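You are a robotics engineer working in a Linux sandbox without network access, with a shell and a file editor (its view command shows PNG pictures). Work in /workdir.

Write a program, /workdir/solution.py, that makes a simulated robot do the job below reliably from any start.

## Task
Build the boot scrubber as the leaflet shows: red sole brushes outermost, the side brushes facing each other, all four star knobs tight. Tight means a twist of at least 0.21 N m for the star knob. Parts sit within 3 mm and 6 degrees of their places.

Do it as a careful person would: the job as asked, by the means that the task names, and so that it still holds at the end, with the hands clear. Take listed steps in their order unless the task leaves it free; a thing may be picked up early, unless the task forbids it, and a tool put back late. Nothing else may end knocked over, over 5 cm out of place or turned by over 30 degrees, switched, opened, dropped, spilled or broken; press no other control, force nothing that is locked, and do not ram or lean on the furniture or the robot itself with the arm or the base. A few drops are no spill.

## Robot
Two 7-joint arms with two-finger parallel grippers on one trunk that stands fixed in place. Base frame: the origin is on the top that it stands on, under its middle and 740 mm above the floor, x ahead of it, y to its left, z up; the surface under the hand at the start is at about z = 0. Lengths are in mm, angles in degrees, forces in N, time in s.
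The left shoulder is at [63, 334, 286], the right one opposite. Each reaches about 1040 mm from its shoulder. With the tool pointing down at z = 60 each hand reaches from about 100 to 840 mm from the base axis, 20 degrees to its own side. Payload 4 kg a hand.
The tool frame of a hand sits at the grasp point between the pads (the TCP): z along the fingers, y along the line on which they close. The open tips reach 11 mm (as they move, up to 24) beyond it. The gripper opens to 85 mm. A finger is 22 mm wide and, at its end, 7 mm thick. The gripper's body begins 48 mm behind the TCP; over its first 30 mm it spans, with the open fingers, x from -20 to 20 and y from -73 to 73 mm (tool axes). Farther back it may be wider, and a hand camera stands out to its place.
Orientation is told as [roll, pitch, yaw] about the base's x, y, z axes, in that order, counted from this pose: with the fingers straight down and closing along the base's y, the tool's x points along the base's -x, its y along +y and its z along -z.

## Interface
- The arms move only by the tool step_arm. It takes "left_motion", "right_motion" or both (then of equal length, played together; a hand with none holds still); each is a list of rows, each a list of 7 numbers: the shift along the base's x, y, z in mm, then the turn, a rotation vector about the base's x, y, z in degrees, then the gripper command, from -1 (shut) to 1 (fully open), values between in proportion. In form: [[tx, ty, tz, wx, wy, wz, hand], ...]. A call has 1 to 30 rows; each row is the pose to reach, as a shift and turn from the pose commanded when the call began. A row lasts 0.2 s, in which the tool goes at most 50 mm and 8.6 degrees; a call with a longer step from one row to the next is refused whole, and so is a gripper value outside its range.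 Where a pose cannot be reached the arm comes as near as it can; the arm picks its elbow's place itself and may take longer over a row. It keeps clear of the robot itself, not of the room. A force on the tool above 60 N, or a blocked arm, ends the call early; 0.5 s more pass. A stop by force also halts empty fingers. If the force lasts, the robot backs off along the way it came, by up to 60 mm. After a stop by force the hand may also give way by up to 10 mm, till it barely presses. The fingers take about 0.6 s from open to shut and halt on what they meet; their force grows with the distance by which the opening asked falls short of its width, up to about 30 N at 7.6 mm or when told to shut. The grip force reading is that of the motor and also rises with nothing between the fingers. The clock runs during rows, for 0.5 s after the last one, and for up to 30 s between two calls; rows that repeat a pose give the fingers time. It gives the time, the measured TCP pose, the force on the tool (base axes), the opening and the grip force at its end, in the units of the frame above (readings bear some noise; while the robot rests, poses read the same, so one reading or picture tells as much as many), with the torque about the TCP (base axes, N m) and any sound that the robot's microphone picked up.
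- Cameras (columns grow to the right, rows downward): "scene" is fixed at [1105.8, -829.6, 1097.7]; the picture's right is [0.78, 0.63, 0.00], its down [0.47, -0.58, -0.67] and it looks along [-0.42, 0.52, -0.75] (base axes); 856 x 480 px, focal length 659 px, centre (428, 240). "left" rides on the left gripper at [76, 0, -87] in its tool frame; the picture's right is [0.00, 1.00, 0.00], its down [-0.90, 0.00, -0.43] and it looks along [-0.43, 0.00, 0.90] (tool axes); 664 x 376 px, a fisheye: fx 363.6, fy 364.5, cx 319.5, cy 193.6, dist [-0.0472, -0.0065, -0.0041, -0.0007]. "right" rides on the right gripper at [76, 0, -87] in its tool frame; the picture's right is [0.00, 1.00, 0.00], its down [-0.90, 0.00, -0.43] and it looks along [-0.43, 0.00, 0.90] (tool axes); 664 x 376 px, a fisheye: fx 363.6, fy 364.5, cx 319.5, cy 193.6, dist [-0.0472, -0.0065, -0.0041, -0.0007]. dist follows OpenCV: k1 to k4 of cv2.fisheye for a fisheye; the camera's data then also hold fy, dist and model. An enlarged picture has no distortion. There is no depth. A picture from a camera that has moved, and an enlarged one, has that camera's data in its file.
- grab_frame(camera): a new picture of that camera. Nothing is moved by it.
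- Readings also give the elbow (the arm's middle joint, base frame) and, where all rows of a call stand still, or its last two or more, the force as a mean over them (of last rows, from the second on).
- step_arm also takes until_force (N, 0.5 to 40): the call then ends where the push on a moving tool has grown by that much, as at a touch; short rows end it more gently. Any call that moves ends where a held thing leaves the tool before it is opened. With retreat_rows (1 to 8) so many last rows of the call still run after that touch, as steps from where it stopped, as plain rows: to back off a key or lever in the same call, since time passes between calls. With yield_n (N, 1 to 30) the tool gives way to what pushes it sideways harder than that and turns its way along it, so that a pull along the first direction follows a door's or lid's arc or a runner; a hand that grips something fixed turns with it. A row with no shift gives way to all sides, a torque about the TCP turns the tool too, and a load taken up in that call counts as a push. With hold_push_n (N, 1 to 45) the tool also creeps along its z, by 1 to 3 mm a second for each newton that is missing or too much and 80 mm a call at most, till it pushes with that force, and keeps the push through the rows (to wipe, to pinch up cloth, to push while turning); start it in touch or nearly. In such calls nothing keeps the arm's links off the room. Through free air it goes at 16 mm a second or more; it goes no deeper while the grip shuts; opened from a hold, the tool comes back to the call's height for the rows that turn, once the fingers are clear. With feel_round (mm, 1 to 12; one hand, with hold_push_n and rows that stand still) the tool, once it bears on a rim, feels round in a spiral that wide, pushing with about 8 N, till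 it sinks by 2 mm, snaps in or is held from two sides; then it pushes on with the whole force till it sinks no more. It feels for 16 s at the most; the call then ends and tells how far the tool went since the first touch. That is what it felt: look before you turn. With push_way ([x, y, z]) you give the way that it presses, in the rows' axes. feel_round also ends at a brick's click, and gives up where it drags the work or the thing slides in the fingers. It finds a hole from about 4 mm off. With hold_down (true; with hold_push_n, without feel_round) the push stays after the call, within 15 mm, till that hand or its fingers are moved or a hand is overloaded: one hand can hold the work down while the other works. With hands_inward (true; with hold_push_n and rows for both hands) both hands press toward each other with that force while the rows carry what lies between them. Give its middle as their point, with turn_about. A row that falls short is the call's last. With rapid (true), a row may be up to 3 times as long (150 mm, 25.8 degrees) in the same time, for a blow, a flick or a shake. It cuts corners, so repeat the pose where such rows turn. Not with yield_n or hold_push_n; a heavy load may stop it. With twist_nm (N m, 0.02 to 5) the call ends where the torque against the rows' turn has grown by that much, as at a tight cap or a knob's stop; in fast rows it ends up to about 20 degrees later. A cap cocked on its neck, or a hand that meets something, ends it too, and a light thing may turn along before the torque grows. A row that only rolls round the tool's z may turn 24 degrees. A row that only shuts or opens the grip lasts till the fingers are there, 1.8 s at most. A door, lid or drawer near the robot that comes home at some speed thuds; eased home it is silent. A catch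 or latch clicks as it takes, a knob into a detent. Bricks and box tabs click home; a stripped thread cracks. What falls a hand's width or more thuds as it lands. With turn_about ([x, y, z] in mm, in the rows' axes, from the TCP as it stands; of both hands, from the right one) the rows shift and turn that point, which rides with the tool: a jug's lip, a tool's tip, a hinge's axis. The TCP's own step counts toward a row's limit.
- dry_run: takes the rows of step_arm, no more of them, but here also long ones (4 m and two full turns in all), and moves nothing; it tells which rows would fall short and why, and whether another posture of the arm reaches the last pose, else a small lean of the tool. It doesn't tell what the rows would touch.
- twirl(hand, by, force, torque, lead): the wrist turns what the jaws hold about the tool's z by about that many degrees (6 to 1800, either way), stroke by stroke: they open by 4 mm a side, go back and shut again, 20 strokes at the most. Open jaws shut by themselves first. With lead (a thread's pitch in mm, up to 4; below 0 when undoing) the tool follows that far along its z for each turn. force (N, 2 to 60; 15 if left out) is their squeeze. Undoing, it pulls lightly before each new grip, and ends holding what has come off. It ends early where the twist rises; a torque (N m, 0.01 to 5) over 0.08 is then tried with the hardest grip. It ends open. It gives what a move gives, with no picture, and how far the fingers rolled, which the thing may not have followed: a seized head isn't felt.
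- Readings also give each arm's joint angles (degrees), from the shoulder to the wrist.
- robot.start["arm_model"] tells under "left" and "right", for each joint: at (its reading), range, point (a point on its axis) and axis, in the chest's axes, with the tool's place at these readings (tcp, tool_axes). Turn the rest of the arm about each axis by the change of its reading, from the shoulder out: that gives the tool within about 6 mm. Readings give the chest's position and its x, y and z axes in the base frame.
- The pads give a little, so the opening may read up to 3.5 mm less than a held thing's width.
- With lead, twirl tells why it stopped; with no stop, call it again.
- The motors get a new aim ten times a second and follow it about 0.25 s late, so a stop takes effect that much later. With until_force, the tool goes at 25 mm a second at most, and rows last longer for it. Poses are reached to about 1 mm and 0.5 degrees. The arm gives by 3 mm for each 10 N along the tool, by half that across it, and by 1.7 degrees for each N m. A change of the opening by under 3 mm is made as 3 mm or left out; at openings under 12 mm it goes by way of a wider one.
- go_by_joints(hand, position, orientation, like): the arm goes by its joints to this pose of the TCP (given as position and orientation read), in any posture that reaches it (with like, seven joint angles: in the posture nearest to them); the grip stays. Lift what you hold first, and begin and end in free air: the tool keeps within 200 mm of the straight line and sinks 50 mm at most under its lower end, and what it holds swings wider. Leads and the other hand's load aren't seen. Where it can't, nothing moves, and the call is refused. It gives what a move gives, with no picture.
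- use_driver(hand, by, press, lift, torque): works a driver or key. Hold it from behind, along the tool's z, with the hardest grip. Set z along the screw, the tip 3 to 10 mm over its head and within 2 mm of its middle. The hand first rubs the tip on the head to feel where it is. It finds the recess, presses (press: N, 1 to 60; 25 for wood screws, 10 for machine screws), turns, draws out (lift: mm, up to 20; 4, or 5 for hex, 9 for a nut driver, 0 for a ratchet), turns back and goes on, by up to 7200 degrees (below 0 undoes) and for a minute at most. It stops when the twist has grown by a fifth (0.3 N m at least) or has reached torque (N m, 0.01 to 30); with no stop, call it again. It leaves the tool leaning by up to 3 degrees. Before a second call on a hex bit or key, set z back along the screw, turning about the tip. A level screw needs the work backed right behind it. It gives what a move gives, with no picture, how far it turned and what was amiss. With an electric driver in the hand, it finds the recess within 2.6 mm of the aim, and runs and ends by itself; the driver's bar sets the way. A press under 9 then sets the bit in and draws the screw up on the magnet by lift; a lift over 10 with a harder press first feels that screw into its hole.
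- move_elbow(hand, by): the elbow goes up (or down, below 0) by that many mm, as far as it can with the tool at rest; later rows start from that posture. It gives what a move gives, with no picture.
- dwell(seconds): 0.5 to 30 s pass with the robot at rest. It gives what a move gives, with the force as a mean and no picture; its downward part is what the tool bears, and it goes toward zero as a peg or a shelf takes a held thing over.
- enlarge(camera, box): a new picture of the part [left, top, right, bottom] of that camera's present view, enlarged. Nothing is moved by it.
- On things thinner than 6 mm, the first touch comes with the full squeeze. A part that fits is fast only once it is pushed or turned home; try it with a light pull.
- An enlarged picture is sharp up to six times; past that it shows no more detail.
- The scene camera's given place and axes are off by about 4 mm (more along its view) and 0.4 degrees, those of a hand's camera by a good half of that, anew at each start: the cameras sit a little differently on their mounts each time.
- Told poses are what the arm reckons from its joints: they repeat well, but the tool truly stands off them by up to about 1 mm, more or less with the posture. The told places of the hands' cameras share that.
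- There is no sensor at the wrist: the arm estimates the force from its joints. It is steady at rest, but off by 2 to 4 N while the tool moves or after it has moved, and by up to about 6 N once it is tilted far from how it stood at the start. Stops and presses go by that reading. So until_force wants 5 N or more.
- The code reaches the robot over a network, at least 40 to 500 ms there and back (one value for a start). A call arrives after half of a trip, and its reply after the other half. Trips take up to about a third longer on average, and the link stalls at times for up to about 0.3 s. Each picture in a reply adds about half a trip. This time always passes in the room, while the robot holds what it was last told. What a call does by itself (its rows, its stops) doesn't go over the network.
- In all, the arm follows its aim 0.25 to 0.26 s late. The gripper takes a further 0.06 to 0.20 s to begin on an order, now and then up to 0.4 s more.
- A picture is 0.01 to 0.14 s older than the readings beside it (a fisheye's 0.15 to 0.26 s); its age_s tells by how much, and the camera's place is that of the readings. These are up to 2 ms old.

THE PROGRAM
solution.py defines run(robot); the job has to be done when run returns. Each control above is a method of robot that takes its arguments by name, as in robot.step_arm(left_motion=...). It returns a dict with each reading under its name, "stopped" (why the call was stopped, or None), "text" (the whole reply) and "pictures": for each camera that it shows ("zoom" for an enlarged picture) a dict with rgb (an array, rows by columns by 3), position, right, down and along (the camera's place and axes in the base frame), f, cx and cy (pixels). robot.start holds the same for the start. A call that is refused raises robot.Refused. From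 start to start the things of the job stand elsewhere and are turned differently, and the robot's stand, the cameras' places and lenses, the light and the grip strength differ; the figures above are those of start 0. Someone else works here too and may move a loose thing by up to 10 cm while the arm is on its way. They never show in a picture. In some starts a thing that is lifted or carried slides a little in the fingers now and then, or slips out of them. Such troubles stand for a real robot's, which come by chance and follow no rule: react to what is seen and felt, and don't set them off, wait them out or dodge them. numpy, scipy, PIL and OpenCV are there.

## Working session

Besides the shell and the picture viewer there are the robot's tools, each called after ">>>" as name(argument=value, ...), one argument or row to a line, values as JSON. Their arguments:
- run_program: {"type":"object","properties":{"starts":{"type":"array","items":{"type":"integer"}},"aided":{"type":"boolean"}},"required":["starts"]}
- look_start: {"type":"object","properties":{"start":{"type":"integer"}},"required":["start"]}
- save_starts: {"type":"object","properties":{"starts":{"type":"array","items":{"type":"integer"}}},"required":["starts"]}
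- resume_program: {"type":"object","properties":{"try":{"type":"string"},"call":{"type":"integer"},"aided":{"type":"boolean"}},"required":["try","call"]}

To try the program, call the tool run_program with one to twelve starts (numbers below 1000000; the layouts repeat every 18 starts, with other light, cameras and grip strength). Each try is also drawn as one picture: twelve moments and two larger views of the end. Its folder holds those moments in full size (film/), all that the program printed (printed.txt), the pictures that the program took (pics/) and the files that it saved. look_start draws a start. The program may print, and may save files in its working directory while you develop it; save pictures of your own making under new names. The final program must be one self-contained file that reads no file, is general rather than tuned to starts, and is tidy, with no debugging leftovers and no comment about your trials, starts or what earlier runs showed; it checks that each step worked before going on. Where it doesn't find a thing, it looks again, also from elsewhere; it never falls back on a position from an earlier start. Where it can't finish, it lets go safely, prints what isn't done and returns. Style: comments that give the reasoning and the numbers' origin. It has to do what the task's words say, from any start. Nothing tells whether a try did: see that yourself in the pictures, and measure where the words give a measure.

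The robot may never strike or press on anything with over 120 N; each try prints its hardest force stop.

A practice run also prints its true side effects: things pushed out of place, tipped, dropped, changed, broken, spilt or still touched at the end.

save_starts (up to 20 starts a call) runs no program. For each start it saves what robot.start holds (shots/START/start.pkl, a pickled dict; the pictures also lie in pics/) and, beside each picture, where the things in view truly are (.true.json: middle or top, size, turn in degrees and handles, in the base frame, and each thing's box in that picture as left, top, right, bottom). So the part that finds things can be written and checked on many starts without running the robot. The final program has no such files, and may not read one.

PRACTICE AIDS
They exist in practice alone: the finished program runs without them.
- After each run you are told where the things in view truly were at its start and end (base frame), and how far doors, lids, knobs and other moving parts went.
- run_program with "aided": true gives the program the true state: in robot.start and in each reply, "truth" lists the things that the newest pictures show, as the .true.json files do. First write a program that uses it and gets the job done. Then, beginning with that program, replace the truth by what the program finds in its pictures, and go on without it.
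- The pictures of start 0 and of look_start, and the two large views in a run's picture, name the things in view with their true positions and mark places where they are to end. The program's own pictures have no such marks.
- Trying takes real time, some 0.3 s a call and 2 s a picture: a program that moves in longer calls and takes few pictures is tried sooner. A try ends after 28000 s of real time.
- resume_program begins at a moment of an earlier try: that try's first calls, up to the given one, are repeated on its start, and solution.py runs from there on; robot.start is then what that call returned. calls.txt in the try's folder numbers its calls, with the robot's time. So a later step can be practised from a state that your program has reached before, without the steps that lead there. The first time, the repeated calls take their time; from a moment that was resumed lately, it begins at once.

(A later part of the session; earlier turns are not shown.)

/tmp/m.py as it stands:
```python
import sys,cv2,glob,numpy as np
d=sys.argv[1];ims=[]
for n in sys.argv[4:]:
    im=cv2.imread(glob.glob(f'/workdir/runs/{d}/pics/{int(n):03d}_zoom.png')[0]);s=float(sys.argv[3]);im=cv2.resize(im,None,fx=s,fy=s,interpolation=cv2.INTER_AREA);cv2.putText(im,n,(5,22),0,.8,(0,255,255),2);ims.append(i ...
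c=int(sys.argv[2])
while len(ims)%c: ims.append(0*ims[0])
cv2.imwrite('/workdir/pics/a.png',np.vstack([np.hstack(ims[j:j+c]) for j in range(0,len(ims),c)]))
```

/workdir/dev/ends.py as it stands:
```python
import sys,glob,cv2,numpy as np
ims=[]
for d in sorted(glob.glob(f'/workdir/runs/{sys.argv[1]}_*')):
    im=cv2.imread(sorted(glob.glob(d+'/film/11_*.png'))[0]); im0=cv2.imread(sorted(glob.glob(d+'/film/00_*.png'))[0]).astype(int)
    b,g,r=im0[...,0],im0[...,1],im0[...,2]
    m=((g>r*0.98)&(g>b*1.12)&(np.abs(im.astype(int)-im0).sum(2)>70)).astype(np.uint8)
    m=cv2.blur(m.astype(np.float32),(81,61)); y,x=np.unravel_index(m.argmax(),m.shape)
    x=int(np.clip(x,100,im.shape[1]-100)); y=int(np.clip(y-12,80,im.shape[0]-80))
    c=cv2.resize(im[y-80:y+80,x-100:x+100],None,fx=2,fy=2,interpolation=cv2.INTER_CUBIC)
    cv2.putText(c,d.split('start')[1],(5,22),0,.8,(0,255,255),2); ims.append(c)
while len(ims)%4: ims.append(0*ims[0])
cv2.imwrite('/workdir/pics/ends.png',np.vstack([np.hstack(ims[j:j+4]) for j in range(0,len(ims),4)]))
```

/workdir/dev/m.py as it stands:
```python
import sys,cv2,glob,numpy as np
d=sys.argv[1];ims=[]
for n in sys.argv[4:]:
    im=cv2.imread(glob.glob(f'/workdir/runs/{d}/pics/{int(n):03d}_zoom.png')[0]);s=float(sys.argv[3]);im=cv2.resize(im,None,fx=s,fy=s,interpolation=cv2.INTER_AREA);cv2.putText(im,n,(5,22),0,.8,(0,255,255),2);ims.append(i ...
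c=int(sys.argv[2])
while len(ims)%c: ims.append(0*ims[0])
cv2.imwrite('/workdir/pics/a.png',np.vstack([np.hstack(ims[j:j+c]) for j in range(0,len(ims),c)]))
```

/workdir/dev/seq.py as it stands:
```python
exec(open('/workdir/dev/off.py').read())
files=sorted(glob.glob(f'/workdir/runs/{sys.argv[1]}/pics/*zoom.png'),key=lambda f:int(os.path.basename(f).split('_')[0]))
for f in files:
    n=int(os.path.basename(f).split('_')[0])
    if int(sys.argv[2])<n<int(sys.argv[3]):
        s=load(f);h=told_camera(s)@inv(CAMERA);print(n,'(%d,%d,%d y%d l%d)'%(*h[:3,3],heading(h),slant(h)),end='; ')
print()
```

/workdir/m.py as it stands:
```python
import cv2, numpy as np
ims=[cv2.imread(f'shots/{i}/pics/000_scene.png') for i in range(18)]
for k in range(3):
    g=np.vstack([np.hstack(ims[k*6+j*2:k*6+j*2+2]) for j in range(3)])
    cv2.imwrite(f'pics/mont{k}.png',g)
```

>>> run_program(
  starts=[149,150,151,152,153,154,155,157,159,161,162,164],
)

```text
start 149: the program ran to its end; ended at 2124 s after 869 calls; force stops 0; side effects: none; picture: runs/049_start149/film.png
truly, at the start (base frame, mm): scrubber plate middle [458.0, 45.0, 53.0], turned 90.0 degrees; red sole brush middle [563.0, -236.0, 24.0], turned 88.0 degrees; black sole brush middle [621.0, -238.0, 24.0], turned 88.0 degrees; black sole brush middle [447.0, -233.0, 24.0], turned 88.0 degrees; red sole brush middle [505.0, -235.0, 24.0], turned 88.0 degrees; scraper bar middle [391.0, -235.0, 27.0], turned 88.0 degrees; clamp bar middle [608.0, 310.0, 17.0], turned 90.0 degrees; side brush middle [478.0, 310.0, 23.0], turned 90.0 degrees; scraper bar middle [351.0, -234.0, 27.0], turned 88.0 degrees; clamp bar middle [554.0, 310.0, 17.0], turned 90.0 degrees; side brush middle [378.0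, 310.0, 23.0], turned 90.0 degrees; spacer sleeve middle [610.0, -388.0, 20.0], turned 88.0 degrees; spacer sleeve middle [540.0, -386.0, 20.0], turned 88.0 degrees; spacer sleeve middle [470.0, -384.0, 20.0], turned 88.0 degrees; spacer sleeve middle [400.0, -382.0, 20.0], turned 88.0 degrees; star knob middle [598.0, 468.0, 14.0], turned 90.0 degrees
truly, at the end (base frame, mm): scrubber plate middle [458.0, 45.0, 53.0], turned 90.0 degrees; red sole brush middle [389.0, 45.0, 28.0], turned 90.0 degrees; black sole brush middle [435.0, 46.0, 28.0], turned 90.0 degrees; black sole brush middle [481.0, 45.0, 28.0], turned 91.0 degrees; red sole brush middle [527.0, 45.0, 28.0], turned 90.0 degrees; scraper bar middle [581.0, 45.0, 31.0], turned 90.0 degrees; clamp bar middle [458.0, -48.0, 27.0], turned 180.0 degrees; side brush middle [457.0, -32.0, 79.0], turned 0.0 degrees; scraper bar middle [335.0, 45.0, 31.0], turned 90.0 degrees; clamp bar middle [457.0, 138.0, 27.0], turned 180.0 degrees; side brush middle [457.0, 122.0, 79.0], turned 180.0 degrees; spacer sleeve middle [357.0, -48.0, 46.0], turned 42.0 degrees; spacer sleeve middle [558.0, -48.0, 46.0], turned 28.0 degrees; spacer sleeve middle [358.0, 138.0, 46.0], turned 34.0 degrees; spacer sleeve middle [557.0, 138.0, 46.0], turned 41.0 degrees; star knob middle [558.0, 138.0, 106.0], turned -174.0 degrees
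Part 14 of 18: the left hand ended 160 mm short (stopped in row 4 (left hand): the held thing left the tool; the commanded pose is now the measured one).
The boot scrubber is built.

start 150: the program ran to its end; ended at 2156 s after 1040 calls; force stops 0; side effects: none; picture: runs/049_start150/film.png
truly, at the start (base frame, mm): scrubber plate middle [465.0, -6.0, 53.0], turned 86.0 degrees; red sole brush middle [552.0, -283.0, 24.0], turned 94.0 degrees; black sole brush middle [610.0, -279.0, 24.0], turned 94.0 degrees; black sole brush middle [436.0, -291.0, 24.0], turned 94.0 degrees; red sole brush middle [494.0, -287.0, 24.0], turned 94.0 degrees; scraper bar middle [380.0, -298.0, 27.0], turned 94.0 degrees; clamp bar middle [614.0, 263.0, 17.0], turned 88.0 degrees; side brush middle [484.0, 267.0, 23.0], turned 88.0 degrees; scraper bar middle [340.0, -300.0, 27.0], turned 94.0 degrees; clamp bar middle [560.0, 265.0, 17.0], turned 88.0 degrees; side brush middle [384.0, 271.0, 23.0], turned 88.0 degrees; spacer sleeve middle [612.0, -430.0, 20.0], turned 94.0 degrees; spacer sleeve middle [543.0, -434.0, 20.0], turned 94.0 degrees; spacer sleeve middle [473.0, -439.0, 20.0], turned 94.0 degrees; spacer sleeve middle [403.0, -444.0, 20.0], turned 94.0 degrees; star knob middle [608.0, 422.0, 14.0], turned 88.0 degrees
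truly, at the end (base frame, mm): scrubber plate middle [465.0, -6.0, 53.0], turned 86.0 degrees; red sole brush middle [397.0, -1.0, 28.0], turned 86.0 degrees; black sole brush middle [443.0, -4.0, 28.0], turned 86.0 degrees; black sole brush middle [489.0, -8.0, 28.0], turned 86.0 degrees; red sole brush middle [535.0, -11.0, 28.0], turned 86.0 degrees; scraper bar middle [588.0, -15.0, 31.0], turned 86.0 degrees; clamp bar middle [614.0, 263.0, 17.0], turned 88.0 degrees; side brush middle [484.0, 267.0, 23.0], turned 88.0 degrees; scraper bar middle [255.0, -295.0, 8.0], turned 95.0 degrees; clamp bar middle [560.0, 265.0, 17.0], turned 88.0 degrees; side brush middle [384.0, 271.0, 23.0], turned 88.0 degrees; spacer sleeve middle [581.0, -427.0, 20.0], turned 95.0 degrees; spacer sleeve middle [511.0, -432.0, 20.0], turned 95.0 degrees; spacer sleeve middle [441.0, -438.0, 20.0], turned 95.0 degrees; spacer sleeve middle [371.0, -444.0, 20.0], turned 95.0 degrees; star knob middle [608.0, 422.0, 14.0], turned 88.0 degrees
Part 4 of 18: the red sole brush has slipped from the fingers.
Part 5 of 18: the scraper bar isn't to be seen as it was taken.
Part 6 of 18: the fingers shut to 34 mm, not on the fallen scraper bar.
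Part 6 of 18: the fingers shut to 34 mm, not on the fallen scraper bar.
Part 6 of 18: the fingers shut to 32 mm, not on the fallen scraper bar.
Part 6 of 18: the fingers shut to 31 mm, not on the fallen scraper bar.
Part 6 of 18: the fingers shut to 33 mm, not on the fallen scraper bar.
Part 6 of 18: the fingers shut to 32 mm, not on the fallen scraper bar.
Part 6 of 18: the fingers shut to 34 mm, not on the fallen scraper bar.
Part 6 of 18: the fingers shut to 33 mm, not on the fallen scraper bar.
Part 6 of 18: the fingers shut to 31 mm, not on the fallen scraper bar.
Part 6 of 18: the fingers shut to 32 mm, not on the fallen scraper bar.
Stopped: the scraper bar couldn't be fitted.
Not done: scraper bar, clamp bar, clamp bar, spacer sleeve, spacer sleeve, spacer sleeve, spacer sleeve, side brush, side brush, star knob, star knob, star knob, star knob.

start 151: the program ran to its end; ended at 1771 s after 763 calls; force stops 0; side effects: none; picture: runs/049_start151/film.png
truly, at the start (base frame, mm): scrubber plate middle [516.0, -10.0, 53.0], turned 84.0 degrees; red sole brush middle [564.0, -290.0, 24.0], turned 91.0 degrees; black sole brush middle [622.0, -290.0, 24.0], turned 91.0 degrees; black sole brush middle [448.0, -292.0, 24.0], turned 91.0 degrees; red sole brush middle [506.0, -291.0, 24.0], turned 91.0 degrees; scraper bar middle [392.0, -296.0, 27.0], turned 91.0 degrees; clamp bar middle [619.0, 282.0, 17.0], turned 91.0 degrees; side brush middle [489.0, 279.0, 23.0], turned 91.0 degrees; scraper bar middle [352.0, -297.0, 27.0], turned 91.0 degrees; clamp bar middle [565.0, 280.0, 17.0], turned 91.0 degrees; side brush middle [389.0, 277.0, 23.0], turned 91.0 degrees; spacer sleeve middle [618.0, -440.0, 20.0], turned 91.0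 degrees; spacer sleeve middle [548.0, -441.0, 20.0], turned 91.0 degrees; spacer sleeve middle [478.0, -442.0, 20.0], turned 91.0 degrees; spacer sleeve middle [408.0, -443.0, 20.0], turned 91.0 degrees; star knob middle [606.0, 439.0, 14.0], turned 91.0 degrees
truly, at the end (base frame, mm): scrubber plate middle [516.0, -10.0, 53.0], turned 84.0 degrees; red sole brush middle [448.0, -3.0, 28.0], turned 84.0 degrees; black sole brush middle [493.0, -7.0, 28.0], turned 84.0 degrees; black sole brush middle [540.0, -12.0, 28.0], turned 84.0 degrees; red sole brush middle [585.0, -17.0, 28.0], turned 84.0 degrees; scraper bar middle [638.0, -22.0, 31.0], turned 84.0 degrees; clamp bar middle [524.0, 82.0, 27.0], turned 174.0 degrees; side brush middle [508.0, -86.0, 79.0], turned -5.0 degrees; scraper bar middle [394.0, 3.0, 31.0], turned 84.0 degrees; clamp bar middle [507.0, -103.0, 27.0], turned 174.0 degrees; side brush middle [524.0, 66.0, 79.0], turned 174.0 degrees; spacer sleeve middle [407.0, -93.0, 46.0], turned 45.0 degrees; spacer sleeve middle [625.0, 72.0, 46.0], turned 47.0 degrees; spacer sleeve middle [426.0, 92.0, 46.0], turned 59.0 degrees; spacer sleeve middle [606.0, -113.0, 46.0], turned 33.0 degrees; star knob middle [625.0, 73.0, 106.0], turned -164.0 degrees
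The boot scrubber is built.

start 152: the program ran to its end; ended at 2201 s after 991 calls; force stops 0; side effects: none; picture: runs/049_start152/film.png
truly, at the start (base frame, mm): scrubber plate middle [513.0, -13.0, 53.0], turned -92.0 degrees; red sole brush middle [550.0, -286.0, 24.0], turned 88.0 degrees; black sole brush middle [608.0, -288.0, 24.0], turned 88.0 degrees; black sole brush middle [434.0, -281.0, 24.0], turned 88.0 degrees; red sole brush middle [492.0, -283.0, 24.0], turned 88.0 degrees; scraper bar middle [378.0, -282.0, 27.0], turned 88.0 degrees; clamp bar middle [608.0, 260.0, 17.0], turned 90.0 degrees; side brush middle [478.0, 260.0, 23.0], turned 90.0 degrees; scraper bar middle [338.0, -280.0, 27.0], turned 88.0 degrees; clamp bar middle [554.0, 260.0, 17.0], turned 90.0 degrees; side brush middle [378.0, 260.0, 23.0], turned 90.0 degrees; spacer sleeve middle [595.0, -437.0, 20.0], turned 88.0 degrees; spacer sleeve middle [525.0, -435.0, 20.0], turned 88.0 degrees; spacer sleeve middle [455.0, -432.0, 20.0], turned 88.0 degrees; spacer sleeve middle [385.0, -429.0, 20.0], turned 88.0 degrees; star knob middle [598.0, 418.0, 14.0], turned 90.0 degrees
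truly, at the end (base frame, mm): scrubber plate middle [513.0, -13.0, 53.0], turned -92.0 degrees; red sole brush middle [445.0, -11.0, 28.0], turned 88.0 degrees; black sole brush middle [490.0, -12.0, 28.0], turned 88.0 degrees; black sole brush middle [537.0, -13.0, 28.0], turned 88.0 degrees; red sole brush middle [582.0, -15.0, 28.0], turned 88.0 degrees; scraper bar middle [391.0, -9.0, 31.0], turned -92.0 degrees; clamp bar middle [511.0, -106.0, 27.0], turned 178.0 degrees; side brush middle [515.0, 64.0, 79.0], turned 178.0 degrees; scraper bar middle [637.0, -17.0, 31.0], turned 88.0 degrees; clamp bar middle [516.0, 80.0, 27.0], turned 178.0 degrees; side brush middle [511.0, -89.0, 79.0], turned -2.0 degrees; spacer sleeve middle [616.0, 76.0, 46.0], turned 35.0 degrees; spacer sleeve middle [416.0, 83.0, 46.0], turned 48.0 degrees; spacer sleeve middle [611.0, -109.0, 46.0], turned 21.0 degrees; spacer sleeve middle [411.0, -103.0, 46.0], turned 33.0 degrees; star knob middle [411.0, -103.0, 106.0], turned -106.0 degrees
Part 5 of 18: the right hand ended 285 mm short (stopped in row 4 (right hand): the held thing left the tool; the commanded pose is now the measured one).
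Part 6 of 18: the right hand ended 228 mm short (stopped in row 6 (right hand): the held thing left the tool; the commanded pose is now the measured one).
The boot scrubber is built.

start 153: the program ran to its end; ended at 1913 s after 799 calls; force stops 0; side effects: none; picture: runs/049_start153/film.png
truly, at the start (base frame, mm): scrubber plate middle [466.0, -17.0, 53.0], turned 88.0 degrees; red sole brush middle [552.0, -286.0, 24.0], turned 92.0 degrees; black sole brush middle [610.0, -284.0, 24.0], turned 92.0 degrees; black sole brush middle [436.0, -291.0, 24.0], turned 92.0 degrees; red sole brush middle [494.0, -289.0, 24.0], turned 92.0 degrees; scraper bar middle [380.0, -296.0, 27.0], turned 92.0 degrees; clamp bar middle [611.0, 284.0, 17.0], turned 95.0 degrees; side brush middle [481.0, 273.0, 23.0], turned 95.0 degrees; scraper bar middle [340.0, -298.0, 27.0], turned 92.0 degrees; clamp bar middle [557.0, 279.0, 17.0], turned 95.0 degrees; side brush middle [382.0, 264.0, 23.0], turned 95.0 degrees; spacer sleeve middle [609.0, -434.0, 20.0], turned 92.0 degrees; spacer sleeve middle [539.0, -437.0, 20.0], turned 92.0 degrees; spacer sleeve middle [469.0, -440.0, 20.0], turned 92.0 degrees; spacer sleeve middle [399.0, -443.0, 20.0], turned 92.0 degrees; star knob middle [587.0, 440.0, 14.0], turned 95.0 degrees
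truly, at the end (base frame, mm): scrubber plate middle [466.0, -17.0, 53.0], turned 88.0 degrees; red sole brush middle [397.0, -15.0, 28.0], turned 88.0 degrees; black sole brush middle [443.0, -16.0, 28.0], turned 88.0 degrees; black sole brush middle [489.0, -17.0, 28.0], turned 88.0 degrees; red sole brush middle [535.0, -19.0, 28.0], turned 88.0 degrees; scraper bar middle [588.0, -21.0, 31.0], turned 88.0 degrees; clamp bar middle [463.0, -110.0, 27.0], turned 178.0 degrees; side brush middle [462.0, -93.0, 79.0], turned -2.0 degrees; scraper bar middle [343.0, -12.0, 31.0], turned 88.0 degrees; clamp bar middle [468.0, 76.0, 27.0], turned 178.0 degrees; side brush middle [468.0, 60.0, 79.0], turned 178.0 degrees; spacer sleeve middle [363.0, -107.0, 46.0], turned 43.0 degrees; spacer sleeve middle [568.0, 72.0, 46.0], turned 44.0 degrees; spacer sleeve middle [369.0, 79.0, 46.0], turned 61.0 degrees; spacer sleeve middle [562.0, -113.0, 46.0], turned 30.0 degrees; star knob middle [362.0, -107.0, 106.0], turned -113.0 degrees
Part 7 of 18: the left hand ended 255 mm short (stopped in row 1 (left hand): the held thing left the tool; the commanded pose is now the measured one).
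The boot scrubber is built.

start 154: the program ran to its end; ended at 1893 s after 800 calls; force stops 0; side effects: none; picture: runs/049_start154/film.png
truly, at the start (base frame, mm): scrubber plate middle [511.0, -23.0, 53.0], turned 91.0 degrees; red sole brush middle [549.0, -301.0, 24.0], turned 87.0 degrees; black sole brush middle [607.0, -304.0, 24.0], turned 87.0 degrees; black sole brush middle [414.0, -291.0, 24.0], turned -92.0 degrees; red sole brush middle [491.0, -298.0, 24.0], turned 87.0 degrees; scraper bar middle [377.0, -295.0, 27.0], turned 87.0 degrees; clamp bar middle [626.0, 263.0, 17.0], turned 88.0 degrees; side brush middle [496.0, 267.0, 23.0], turned 88.0 degrees; scraper bar middle [337.0, -293.0, 27.0], turned 87.0 degrees; clamp bar middle [572.0, 265.0, 17.0], turned 88.0 degrees; side brush middle [396.0, 270.0, 23.0], turned 88.0 degrees; spacer sleeve middle [592.0, -453.0, 20.0], turned 87.0 degrees; spacer sleeve middle [522.0, -450.0, 20.0], turned 87.0 degrees; spacer sleeve middle [452.0, -446.0, 20.0], turned 87.0 degrees; spacer sleeve middle [382.0, -443.0, 20.0], turned 87.0 degrees; star knob middle [620.0, 422.0, 14.0], turned 88.0 degrees
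truly, at the end (base frame, mm): scrubber plate middle [512.0, -23.0, 53.0], turned 91.0 degrees; red sole brush middle [443.0, -23.0, 28.0], turned 91.0 degrees; black sole brush middle [535.0, -22.0, 28.0], turned 91.0 degrees; black sole brush middle [489.0, -22.0, 28.0], turned -89.0 degrees; red sole brush middle [580.0, -21.0, 28.0], turned 91.0 degrees; scraper bar middle [389.0, -24.0, 31.0], turned 91.0 degrees; clamp bar middle [510.0, 70.0, 27.0], turned -179.0 degrees; side brush middle [511.0, 54.0, 79.0], turned -179.0 degrees; scraper bar middle [634.0, -22.0, 31.0], turned 91.0 degrees; clamp bar middle [514.0, -116.0, 27.0], turned -180.0 degrees; side brush middle [513.0, -99.0, 79.0], turned 1.0 degrees; spacer sleeve middle [410.0, 69.0, 46.0], turned 42.0 degrees; spacer sleeve middle [610.0, 71.0, 46.0], turned 31.0 degrees; spacer sleeve middle [613.0, -114.0, 46.0], turned 17.0 degrees; spacer sleeve middle [413.0, -117.0, 46.0], turned 25.0 degrees; star knob middle [613.0, -115.0, 106.0], turned 122.0 degrees
The boot scrubber is built.

start 155: the program ran to its end; ended at 2006 s after 865 calls; force stops 0; side effects: none; picture: runs/049_start155/film.png
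truly, at the start (base frame, mm): scrubber plate middle [513.0, 34.0, 53.0], turned 92.0 degrees; red sole brush middle [558.0, -238.0, 24.0], turned 90.0 degrees; black sole brush middle [616.0, -238.0, 24.0], turned 90.0 degrees; black sole brush middle [442.0, -238.0, 24.0], turned 90.0 degrees; red sole brush middle [500.0, -238.0, 24.0], turned 90.0 degrees; scraper bar middle [386.0, -241.0, 27.0], turned 90.0 degrees; clamp bar middle [620.0, 324.0, 17.0], turned 91.0 degrees; side brush middle [490.0, 322.0, 23.0], turned 91.0 degrees; scraper bar middle [346.0, -241.0, 27.0], turned 90.0 degrees; clamp bar middle [566.0, 323.0, 17.0], turned 91.0 degrees; side brush middle [390.0, 320.0, 23.0], turned 91.0 degrees; spacer sleeve middle [609.0, -388.0, 20.0], turned 90.0 degrees; spacer sleeve middle [539.0, -388.0, 20.0], turned 90.0 degrees; spacer sleeve middle [469.0, -388.0, 20.0], turned 90.0 degrees; spacer sleeve middle [399.0, -388.0, 20.0], turned 90.0 degrees; star knob middle [607.0, 482.0, 14.0], turned 91.0 degrees
truly, at the end (base frame, mm): scrubber plate middle [513.0, 34.0, 53.0], turned 92.0 degrees; red sole brush middle [444.0, 32.0, 28.0], turned 92.0 degrees; black sole brush middle [491.0, 33.0, 28.0], turned 92.0 degrees; black sole brush middle [536.0, 35.0, 28.0], turned 92.0 degrees; red sole brush middle [583.0, 36.0, 28.0], turned 92.0 degrees; scraper bar middle [391.0, 30.0, 31.0], turned 92.0 degrees; clamp bar middle [510.0, 126.0, 27.0], turned -178.0 degrees; side brush middle [515.0, -43.0, 79.0], turned 2.0 degrees; scraper bar middle [636.0, 38.0, 31.0], turned 92.0 degrees; clamp bar middle [517.0, -60.0, 27.0], turned -178.0 degrees; side brush middle [511.0, 110.0, 79.0], turned -178.0 degrees; spacer sleeve middle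 [611.0, 129.0, 46.0], turned 37.0 degrees; spacer sleeve middle [410.0, 124.0, 46.0], turned 50.0 degrees; spacer sleeve middle [616.0, -56.0, 46.0], turned 1.0 degrees; spacer sleeve middle [417.0, -62.0, 46.0], turned 34.0 degrees; star knob middle [616.0, -56.0, 106.0], turned -121.0 degrees
Part 5 of 18: the scraper bar doesn't go in.
The boot scrubber is built.

start 157: the program ran to its end; ended at 1801 s after 782 calls; force stops 0; side effects: none; picture: runs/049_start157/film.png
truly, at the start (base frame, mm): scrubber plate middle [570.0, -53.0, 53.0], turned 89.0 degrees; red sole brush middle [615.0, -316.0, 24.0], turned 91.0 degrees; black sole brush middle [673.0, -315.0, 24.0], turned 91.0 degrees; black sole brush middle [499.0, -319.0, 24.0], turned 91.0 degrees; red sole brush middle [557.0, -318.0, 24.0], turned 91.0 degrees; scraper bar middle [444.0, -324.0, 27.0], turned 91.0 degrees; clamp bar middle [674.0, 239.0, 17.0], turned 93.0 degrees; side brush middle [545.0, 232.0, 23.0], turned 93.0 degrees; scraper bar middle [404.0, -325.0, 27.0], turned 91.0 degrees; clamp bar middle [620.0, 236.0, 17.0], turned 93.0 degrees; side brush middle [445.0, 227.0, 23.0], turned 93.0 degrees; spacer sleeve middle [670.0, -465.0, 20.0], turned 91.0 degrees; spacer sleeve middle [600.0, -467.0, 20.0], turned 91.0 degrees; spacer sleeve middle [530.0, -469.0, 20.0], turned 91.0 degrees; spacer sleeve middle [460.0, -470.0, 20.0], turned 91.0 degrees; star knob middle [656.0, 396.0, 14.0], turned 93.0 degrees
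truly, at the end (base frame, mm): scrubber plate middle [570.0, -53.0, 53.0], turned 89.0 degrees; red sole brush middle [501.0, -52.0, 28.0], turned 89.0 degrees; black sole brush middle [547.0, -52.0, 28.0], turned 89.0 degrees; black sole brush middle [593.0, -53.0, 28.0], turned 89.0 degrees; red sole brush middle [639.0, -54.0, 28.0], turned 89.0 degrees; scraper bar middle [447.0, -52.0, 31.0], turned 89.0 degrees; clamp bar middle [571.0, 40.0, 27.0], turned 179.0 degrees; side brush middle [569.0, -129.0, 79.0], turned -1.0 degrees; scraper bar middle [693.0, -55.0, 31.0], turned 89.0 degrees; clamp bar middle [570.0, -146.0, 27.0], turned 179.0 degrees; side brush middle [571.0, 24.0, 79.0], turned 179.0 degrees; spacer sleeve middle [670.0, 38.0, 46.0], turned 35.0 degrees; spacer sleeve middle [470.0, 41.0, 46.0], turned 46.0 degrees; spacer sleeve middle [669.0, -147.0, 46.0], turned 21.0 degrees; spacer sleeve middle [469.0, -145.0, 46.0], turned 28.0 degrees; star knob middle [469.0, -145.0, 106.0], turned -87.0 degrees
The boot scrubber is built.

start 159: the program ran to its end; ended at 2056 s after 791 calls; force stops 0; side effects: none; picture: runs/049_start159/film.png
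truly, at the start (base frame, mm): scrubber plate middle [559.0, -12.0, 53.0], turned 88.0 degrees; red sole brush middle [592.0, -285.0, 24.0], turned 87.0 degrees; black sole brush middle [650.0, -288.0, 24.0], turned 87.0 degrees; black sole brush middle [476.0, -279.0, 24.0], turned 87.0 degrees; red sole brush middle [534.0, -282.0, 24.0], turned 87.0 degrees; scraper bar middle [420.0, -280.0, 27.0], turned 87.0 degrees; clamp bar middle [658.0, 260.0, 17.0], turned 90.0 degrees; side brush middle [528.0, 260.0, 23.0], turned 90.0 degrees; scraper bar middle [380.0, -278.0, 27.0], turned 87.0 degrees; clamp bar middle [604.0, 260.0, 17.0], turned 90.0 degrees; side brush middle [428.0, 260.0, 23.0], turned 90.0 degrees; spacer sleeve middle [636.0, -437.0, 20.0], turned 87.0 degrees; spacer sleeve middle [566.0, -434.0, 20.0], turned 87.0 degrees; spacer sleeve middle [496.0, -431.0, 20.0], turned 87.0 degrees; spacer sleeve middle [426.0, -427.0, 20.0], turned 87.0 degrees; star knob middle [648.0, 418.0, 14.0], turned 90.0 degrees
truly, at the end (base frame, mm): scrubber plate middle [559.0, -12.0, 53.0], turned 88.0 degrees; red sole brush middle [491.0, -10.0, 28.0], turned 88.0 degrees; black sole brush middle [537.0, -11.0, 28.0], turned 88.0 degrees; black sole brush middle [583.0, -12.0, 28.0], turned 88.0 degrees; red sole brush middle [629.0, -14.0, 28.0], turned 88.0 degrees; scraper bar middle [683.0, -16.0, 31.0], turned 88.0 degrees; clamp bar middle [562.0, 81.0, 27.0], turned 178.0 degrees; side brush middle [557.0, -88.0, 79.0], turned -2.0 degrees; scraper bar middle [437.0, -8.0, 31.0], turned 88.0 degrees; clamp bar middle [557.0, -104.0, 27.0], turned 178.0 degrees; side brush middle [562.0, 65.0, 79.0], turned 178.0 degrees; spacer sleeve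 middle [662.0, 77.0, 46.0], turned 33.0 degrees; spacer sleeve middle [462.0, 84.0, 46.0], turned 31.0 degrees; spacer sleeve middle [657.0, -108.0, 46.0], turned 19.0 degrees; spacer sleeve middle [457.0, -102.0, 46.0], turned 29.0 degrees; star knob middle [662.0, 78.0, 106.0], turned -164.0 degrees
The boot scrubber is built.

start 161: the program ran to its end; ended at 2192 s after 830 calls; force stops 0; side effects: none; picture: runs/049_start161/film.png
truly, at the start (base frame, mm): scrubber plate middle [576.0, -8.0, 53.0], turned 86.0 degrees; red sole brush middle [653.0, -287.0, 24.0], turned 90.0 degrees; black sole brush middle [711.0, -287.0, 24.0], turned 90.0 degrees; black sole brush middle [537.0, -288.0, 24.0], turned 90.0 degrees; red sole brush middle [595.0, -288.0, 24.0], turned 90.0 degrees; scraper bar middle [481.0, -292.0, 27.0], turned 90.0 degrees; clamp bar middle [719.0, 274.0, 17.0], turned 92.0 degrees; side brush middle [589.0, 269.0, 23.0], turned 92.0 degrees; scraper bar middle [441.0, -292.0, 27.0], turned 90.0 degrees; clamp bar middle [665.0, 272.0, 17.0], turned 92.0 degrees; side brush middle [489.0, 265.0, 23.0], turned 92.0 degrees; spacer sleeve middle [705.0, -437.0, 20.0], turned 90.0 degrees; spacer sleeve middle [635.0, -437.0, 20.0], turned 90.0 degrees; spacer sleeve middle [565.0, -438.0, 20.0], turned 90.0 degrees; spacer sleeve middle [495.0, -439.0, 20.0], turned 90.0 degrees; star knob middle [702.0, 432.0, 14.0], turned 92.0 degrees
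truly, at the end (base frame, mm): scrubber plate middle [575.0, -8.0, 53.0], turned 86.0 degrees; red sole brush middle [507.0, -3.0, 28.0], turned 86.0 degrees; black sole brush middle [553.0, -7.0, 28.0], turned 86.0 degrees; black sole brush middle [599.0, -10.0, 28.0], turned 86.0 degrees; red sole brush middle [644.0, -13.0, 28.0], turned 86.0 degrees; scraper bar middle [453.0, 1.0, 31.0], turned 86.0 degrees; clamp bar middle [582.0, 84.0, 27.0], turned 176.0 degrees; side brush middle [580.0, 68.0, 79.0], turned 176.0 degrees; scraper bar middle [698.0, -18.0, 31.0], turned 86.0 degrees; clamp bar middle [569.0, -101.0, 27.0], turned 176.0 degrees; side brush middle [570.0, -85.0, 79.0], turned -4.0 degrees; spacer sleeve middle [482.0, 91.0, 46.0], turned 51.0 degrees; spacer sleeve middle [682.0, 77.0, 46.0], turned 40.0 degrees; spacer sleeve middle [669.0, -108.0, 46.0], turned 26.0 degrees; spacer sleeve middle [469.0, -95.0, 46.0], turned 36.0 degrees; star knob middle [669.0, -108.0, 106.0], turned 152.0 degrees
Part 6 of 18: the scraper bar doesn't go in.
The boot scrubber is built.

start 162: the program ran to its end; ended at 2078 s after 933 calls; force stops 0; side effects: none; picture: runs/049_start162/film.png
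truly, at the start (base frame, mm): scrubber plate middle [537.0, -67.0, 53.0], turned 91.0 degrees; red sole brush middle [588.0, -330.0, 24.0], turned 91.0 degrees; black sole brush middle [646.0, -330.0, 24.0], turned 91.0 degrees; black sole brush middle [472.0, -331.0, 24.0], turned 91.0 degrees; red sole brush middle [530.0, -331.0, 24.0], turned 91.0 degrees; scraper bar middle [416.0, -335.0, 27.0], turned 91.0 degrees; clamp bar middle [658.0, 210.0, 17.0], turned 90.0 degrees; side brush middle [528.0, 210.0, 23.0], turned 90.0 degrees; scraper bar middle [376.0, -335.0, 27.0], turned 91.0 degrees; clamp bar middle [604.0, 210.0, 17.0], turned 90.0 degrees; side brush middle [428.0, 210.0, 23.0], turned 90.0 degrees; spacer sleeve middle [641.0, -480.0, 20.0], turned 91.0 degrees; spacer sleeve middle [571.0, -480.0, 20.0], turned 91.0 degrees; spacer sleeve middle [501.0, -481.0, 20.0], turned 91.0 degrees; spacer sleeve middle [431.0, -482.0, 20.0], turned 91.0 degrees; star knob middle [648.0, 368.0, 14.0], turned 90.0 degrees
truly, at the end (base frame, mm): scrubber plate middle [537.0, -66.0, 53.0], turned 91.0 degrees; red sole brush middle [468.0, -67.0, 28.0], turned 91.0 degrees; black sole brush middle [514.0, -67.0, 28.0], turned 91.0 degrees; black sole brush middle [560.0, -66.0, 28.0], turned 91.0 degrees; red sole brush middle [606.0, -66.0, 28.0], turned 91.0 degrees; scraper bar middle [414.0, -69.0, 31.0], turned 91.0 degrees; clamp bar middle [536.0, 26.0, 27.0], turned -179.0 degrees; side brush middle [539.0, -143.0, 79.0], turned 1.0 degrees; scraper bar middle [660.0, -65.0, 31.0], turned 91.0 degrees; clamp bar middle [539.0, -159.0, 27.0], turned -179.0 degrees; side brush middle [536.0, 10.0, 79.0], turned -179.0 degrees; spacer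 sleeve middle [439.0, -161.0, 46.0], turned 22.0 degrees; spacer sleeve middle [639.0, -157.0, 46.0], turned 16.0 degrees; spacer sleeve middle [436.0, 25.0, 46.0], turned 43.0 degrees; spacer sleeve middle [636.0, 28.0, 46.0], turned 31.0 degrees; star knob middle [439.0, -161.0, 106.0], turned -115.0 degrees
Part 6 of 18: the scraper bar doesn't go in.
Part 6 of 18: the scraper bar doesn't go in.
Part 13 of 18: the left hand ended 188 mm short (stopped in row 4 (left hand): the held thing left the tool; the commanded pose is now the measured one).
The boot scrubber is built.

start 164: the program ran to its end; ended at 1961 s after 826 calls; force stops 0; side effects: none; picture: runs/049_start164/film.png
truly, at the start (base frame, mm): scrubber plate middle [615.0, -12.0, 53.0], turned 92.0 degrees; red sole brush middle [662.0, -310.0, 24.0], turned 86.0 degrees; black sole brush middle [720.0, -314.0, 24.0], turned 86.0 degrees; black sole brush middle [546.0, -302.0, 24.0], turned 86.0 degrees; red sole brush middle [604.0, -306.0, 24.0], turned 86.0 degrees; scraper bar middle [490.0, -301.0, 27.0], turned 86.0 degrees; clamp bar middle [711.0, 288.0, 17.0], turned 93.0 degrees; side brush middle [581.0, 281.0, 23.0], turned 93.0 degrees; scraper bar middle [450.0, -298.0, 27.0], turned 86.0 degrees; clamp bar middle [657.0, 285.0, 17.0], turned 93.0 degrees; side brush middle [482.0, 275.0, 23.0], turned 93.0 degrees; spacer sleeve middle [702.0, -463.0, 20.0], turned 86.0 degrees; spacer sleeve middle [632.0, -458.0, 20.0], turned 86.0 degrees; spacer sleeve middle [563.0, -454.0, 20.0], turned 86.0 degrees; spacer sleeve middle [493.0, -449.0, 20.0], turned 86.0 degrees; star knob middle [692.0, 446.0, 14.0], turned 93.0 degrees
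truly, at the end (base frame, mm): scrubber plate middle [615.0, -11.0, 53.0], turned 92.0 degrees; red sole brush middle [685.0, -9.0, 28.0], turned 92.0 degrees; black sole brush middle [592.0, -12.0, 28.0], turned 92.0 degrees; black sole brush middle [638.0, -10.0, 28.0], turned 92.0 degrees; red sole brush middle [547.0, -14.0, 28.0], turned 92.0 degrees; scraper bar middle [492.0, -16.0, 31.0], turned 92.0 degrees; clamp bar middle [612.0, 81.0, 27.0], turned -178.0 degrees; side brush middle [617.0, -88.0, 79.0], turned 2.0 degrees; scraper bar middle [738.0, -7.0, 31.0], turned 92.0 degrees; clamp bar middle [618.0, -105.0, 27.0], turned -178.0 degrees; side brush middle [613.0, 65.0, 79.0], turned -178.0 degrees; spacer sleeve middle [718.0, -100.0, 46.0], turned 10.0 degrees; spacer sleeve middle [511.0, 78.0, 46.0], turned 28.0 degrees; spacer sleeve middle [712.0, 86.0, 46.0], turned 18.0 degrees; spacer sleeve middle [518.0, -107.0, 46.0], turned 16.0 degrees; star knob middle [518.0, -108.0, 106.0], turned -150.0 degrees
Part 1 of 18: the right hand ended 265 mm short (stopped in row 4 (right hand): the held thing left the tool; the commanded pose is now the measured one).
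The boot scrubber is built.
```

```bash
cd /workdir; python3 dev/ends.py 049; python3 -c "
import cv2;im=cv2.imread('/workdir/pics/ends.png');cv2.imwrite('/workdir/pics/ends.png',cv2.resize(im,None,fx=.75,fy=.75,interpolation=cv2.INTER_AREA))"; python3 dev/seq.py 049_start150 225 450
```

```text
226 (467,-7,188 y266 l25); 229 (398,2,65 y266 l25); 232 (398,2,39 y266 l26); 234 (398,2,37 y266 l25); 240 (397,-32,141 y270 l25); 243 (342,-331,167 y270 l25); 246 (341,-306,108 y273 l25); 249 (341,-307,49 y273 l25); 255 (466,-6,188 y265 l25); 266 (467,-36,268 y270 l25); 269 (589,-47,171 y270 l25); 272 (589,-13,175 y270 l10); 275 (439,-376,308 y270 l25); 279 (381,-329,167 y270 l25); 282 (380,-303,108 y273 l25); 285 (381,-304,49 y273 l25); 289 (467,-6,188 y265 l25); 293 (588,-20,92 y265 l25); 296 (588,-20,67 y265 l25); 298 (588,-21,54 y265 l25); 303 (588,-47,172 y269 l25); 306 (440,-376,309 y269 l25); 314 (491,363,309 y90 l25); 322 (466,-38,309 y270 l25); 326 (429,-516,309 y270 l25); 334 (502,502,309 y90 l25); 341 (293,-325,309 y270 l25); 349 (339,334,309 y90 l25); 356 (440,-376,309 y270 l25); 360 (301,-334,132 y270 l25); 363 (300,-334,195 y270 l25); 366 (301,-312,44 y274 l25); 373 (465,-37,269 y270 l25); 381 (343,34,172 y90 l25); 384 (344,1,175 y89 l10); 391 (440,-376,309 y270 l25); 399 (492,364,309 y90 l25); 406 (466,-37,308 y269 l25); 410 (429,-515,308 y270 l25); 418 (504,503,309 y90 l25); 425 (293,-324,309 y270 l25); 433 (340,335,308 y90 l25); 440 (440,-376,308 y270 l25); 443 (300,-334,133 y270 l25); 446 (300,-333,196 y270 l25); 
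```

View /workdir/pics/ends.png

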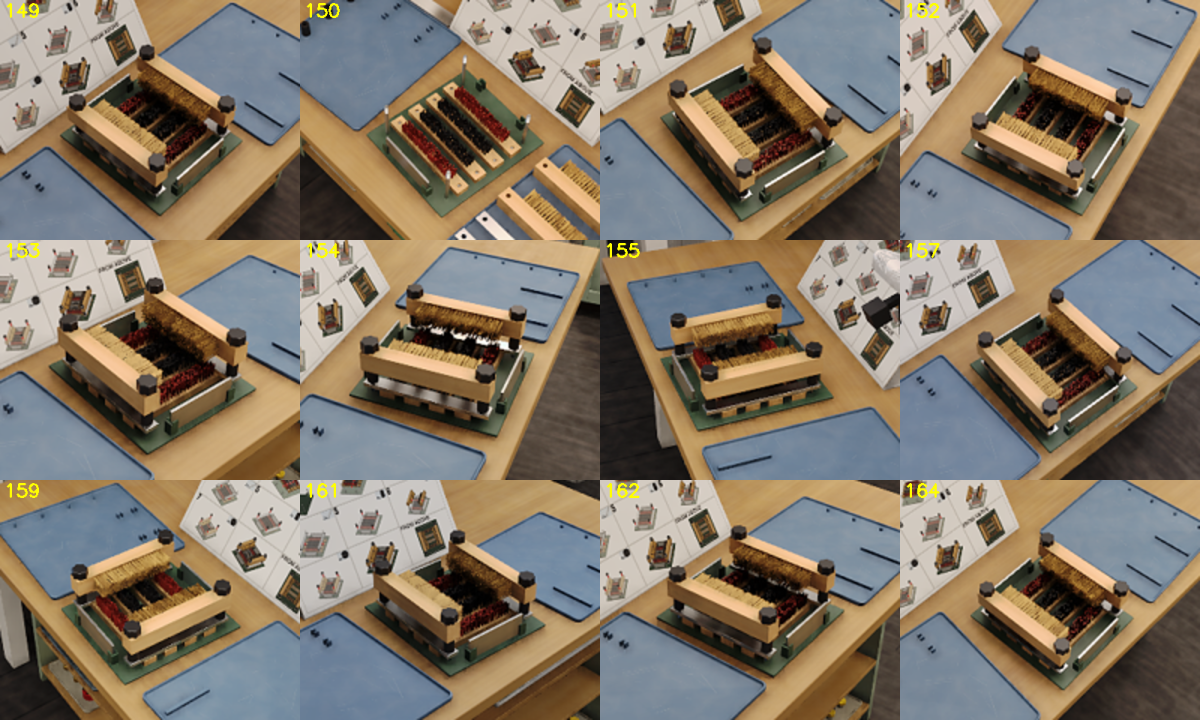

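```bash
cd /workdir && python3 dev/m.py 049_start150 3 0.62 249 255 279 360 363 366; sed -n 250,266p runs/049_start150/calls.txt | tr '\n' ';'
```

```text
250 419.1 s step_arm;251 419.4 s enlarge;252 421.4 s step_arm;253 423.0 s step_arm;254 423.3 s enlarge;255 425.6 s step_arm;256 427.8 s step_arm;257 428.1 s enlarge;258 430.1 s step_arm;259 430.4 s enlarge;260 431.7 s step_arm;261 433.7 s step_arm;262 435.4 s step_arm;263 436.8 s step_arm;264 437.1 s enlarge;265 440.9 s step_arm;266 443.0 s step_arm;
```

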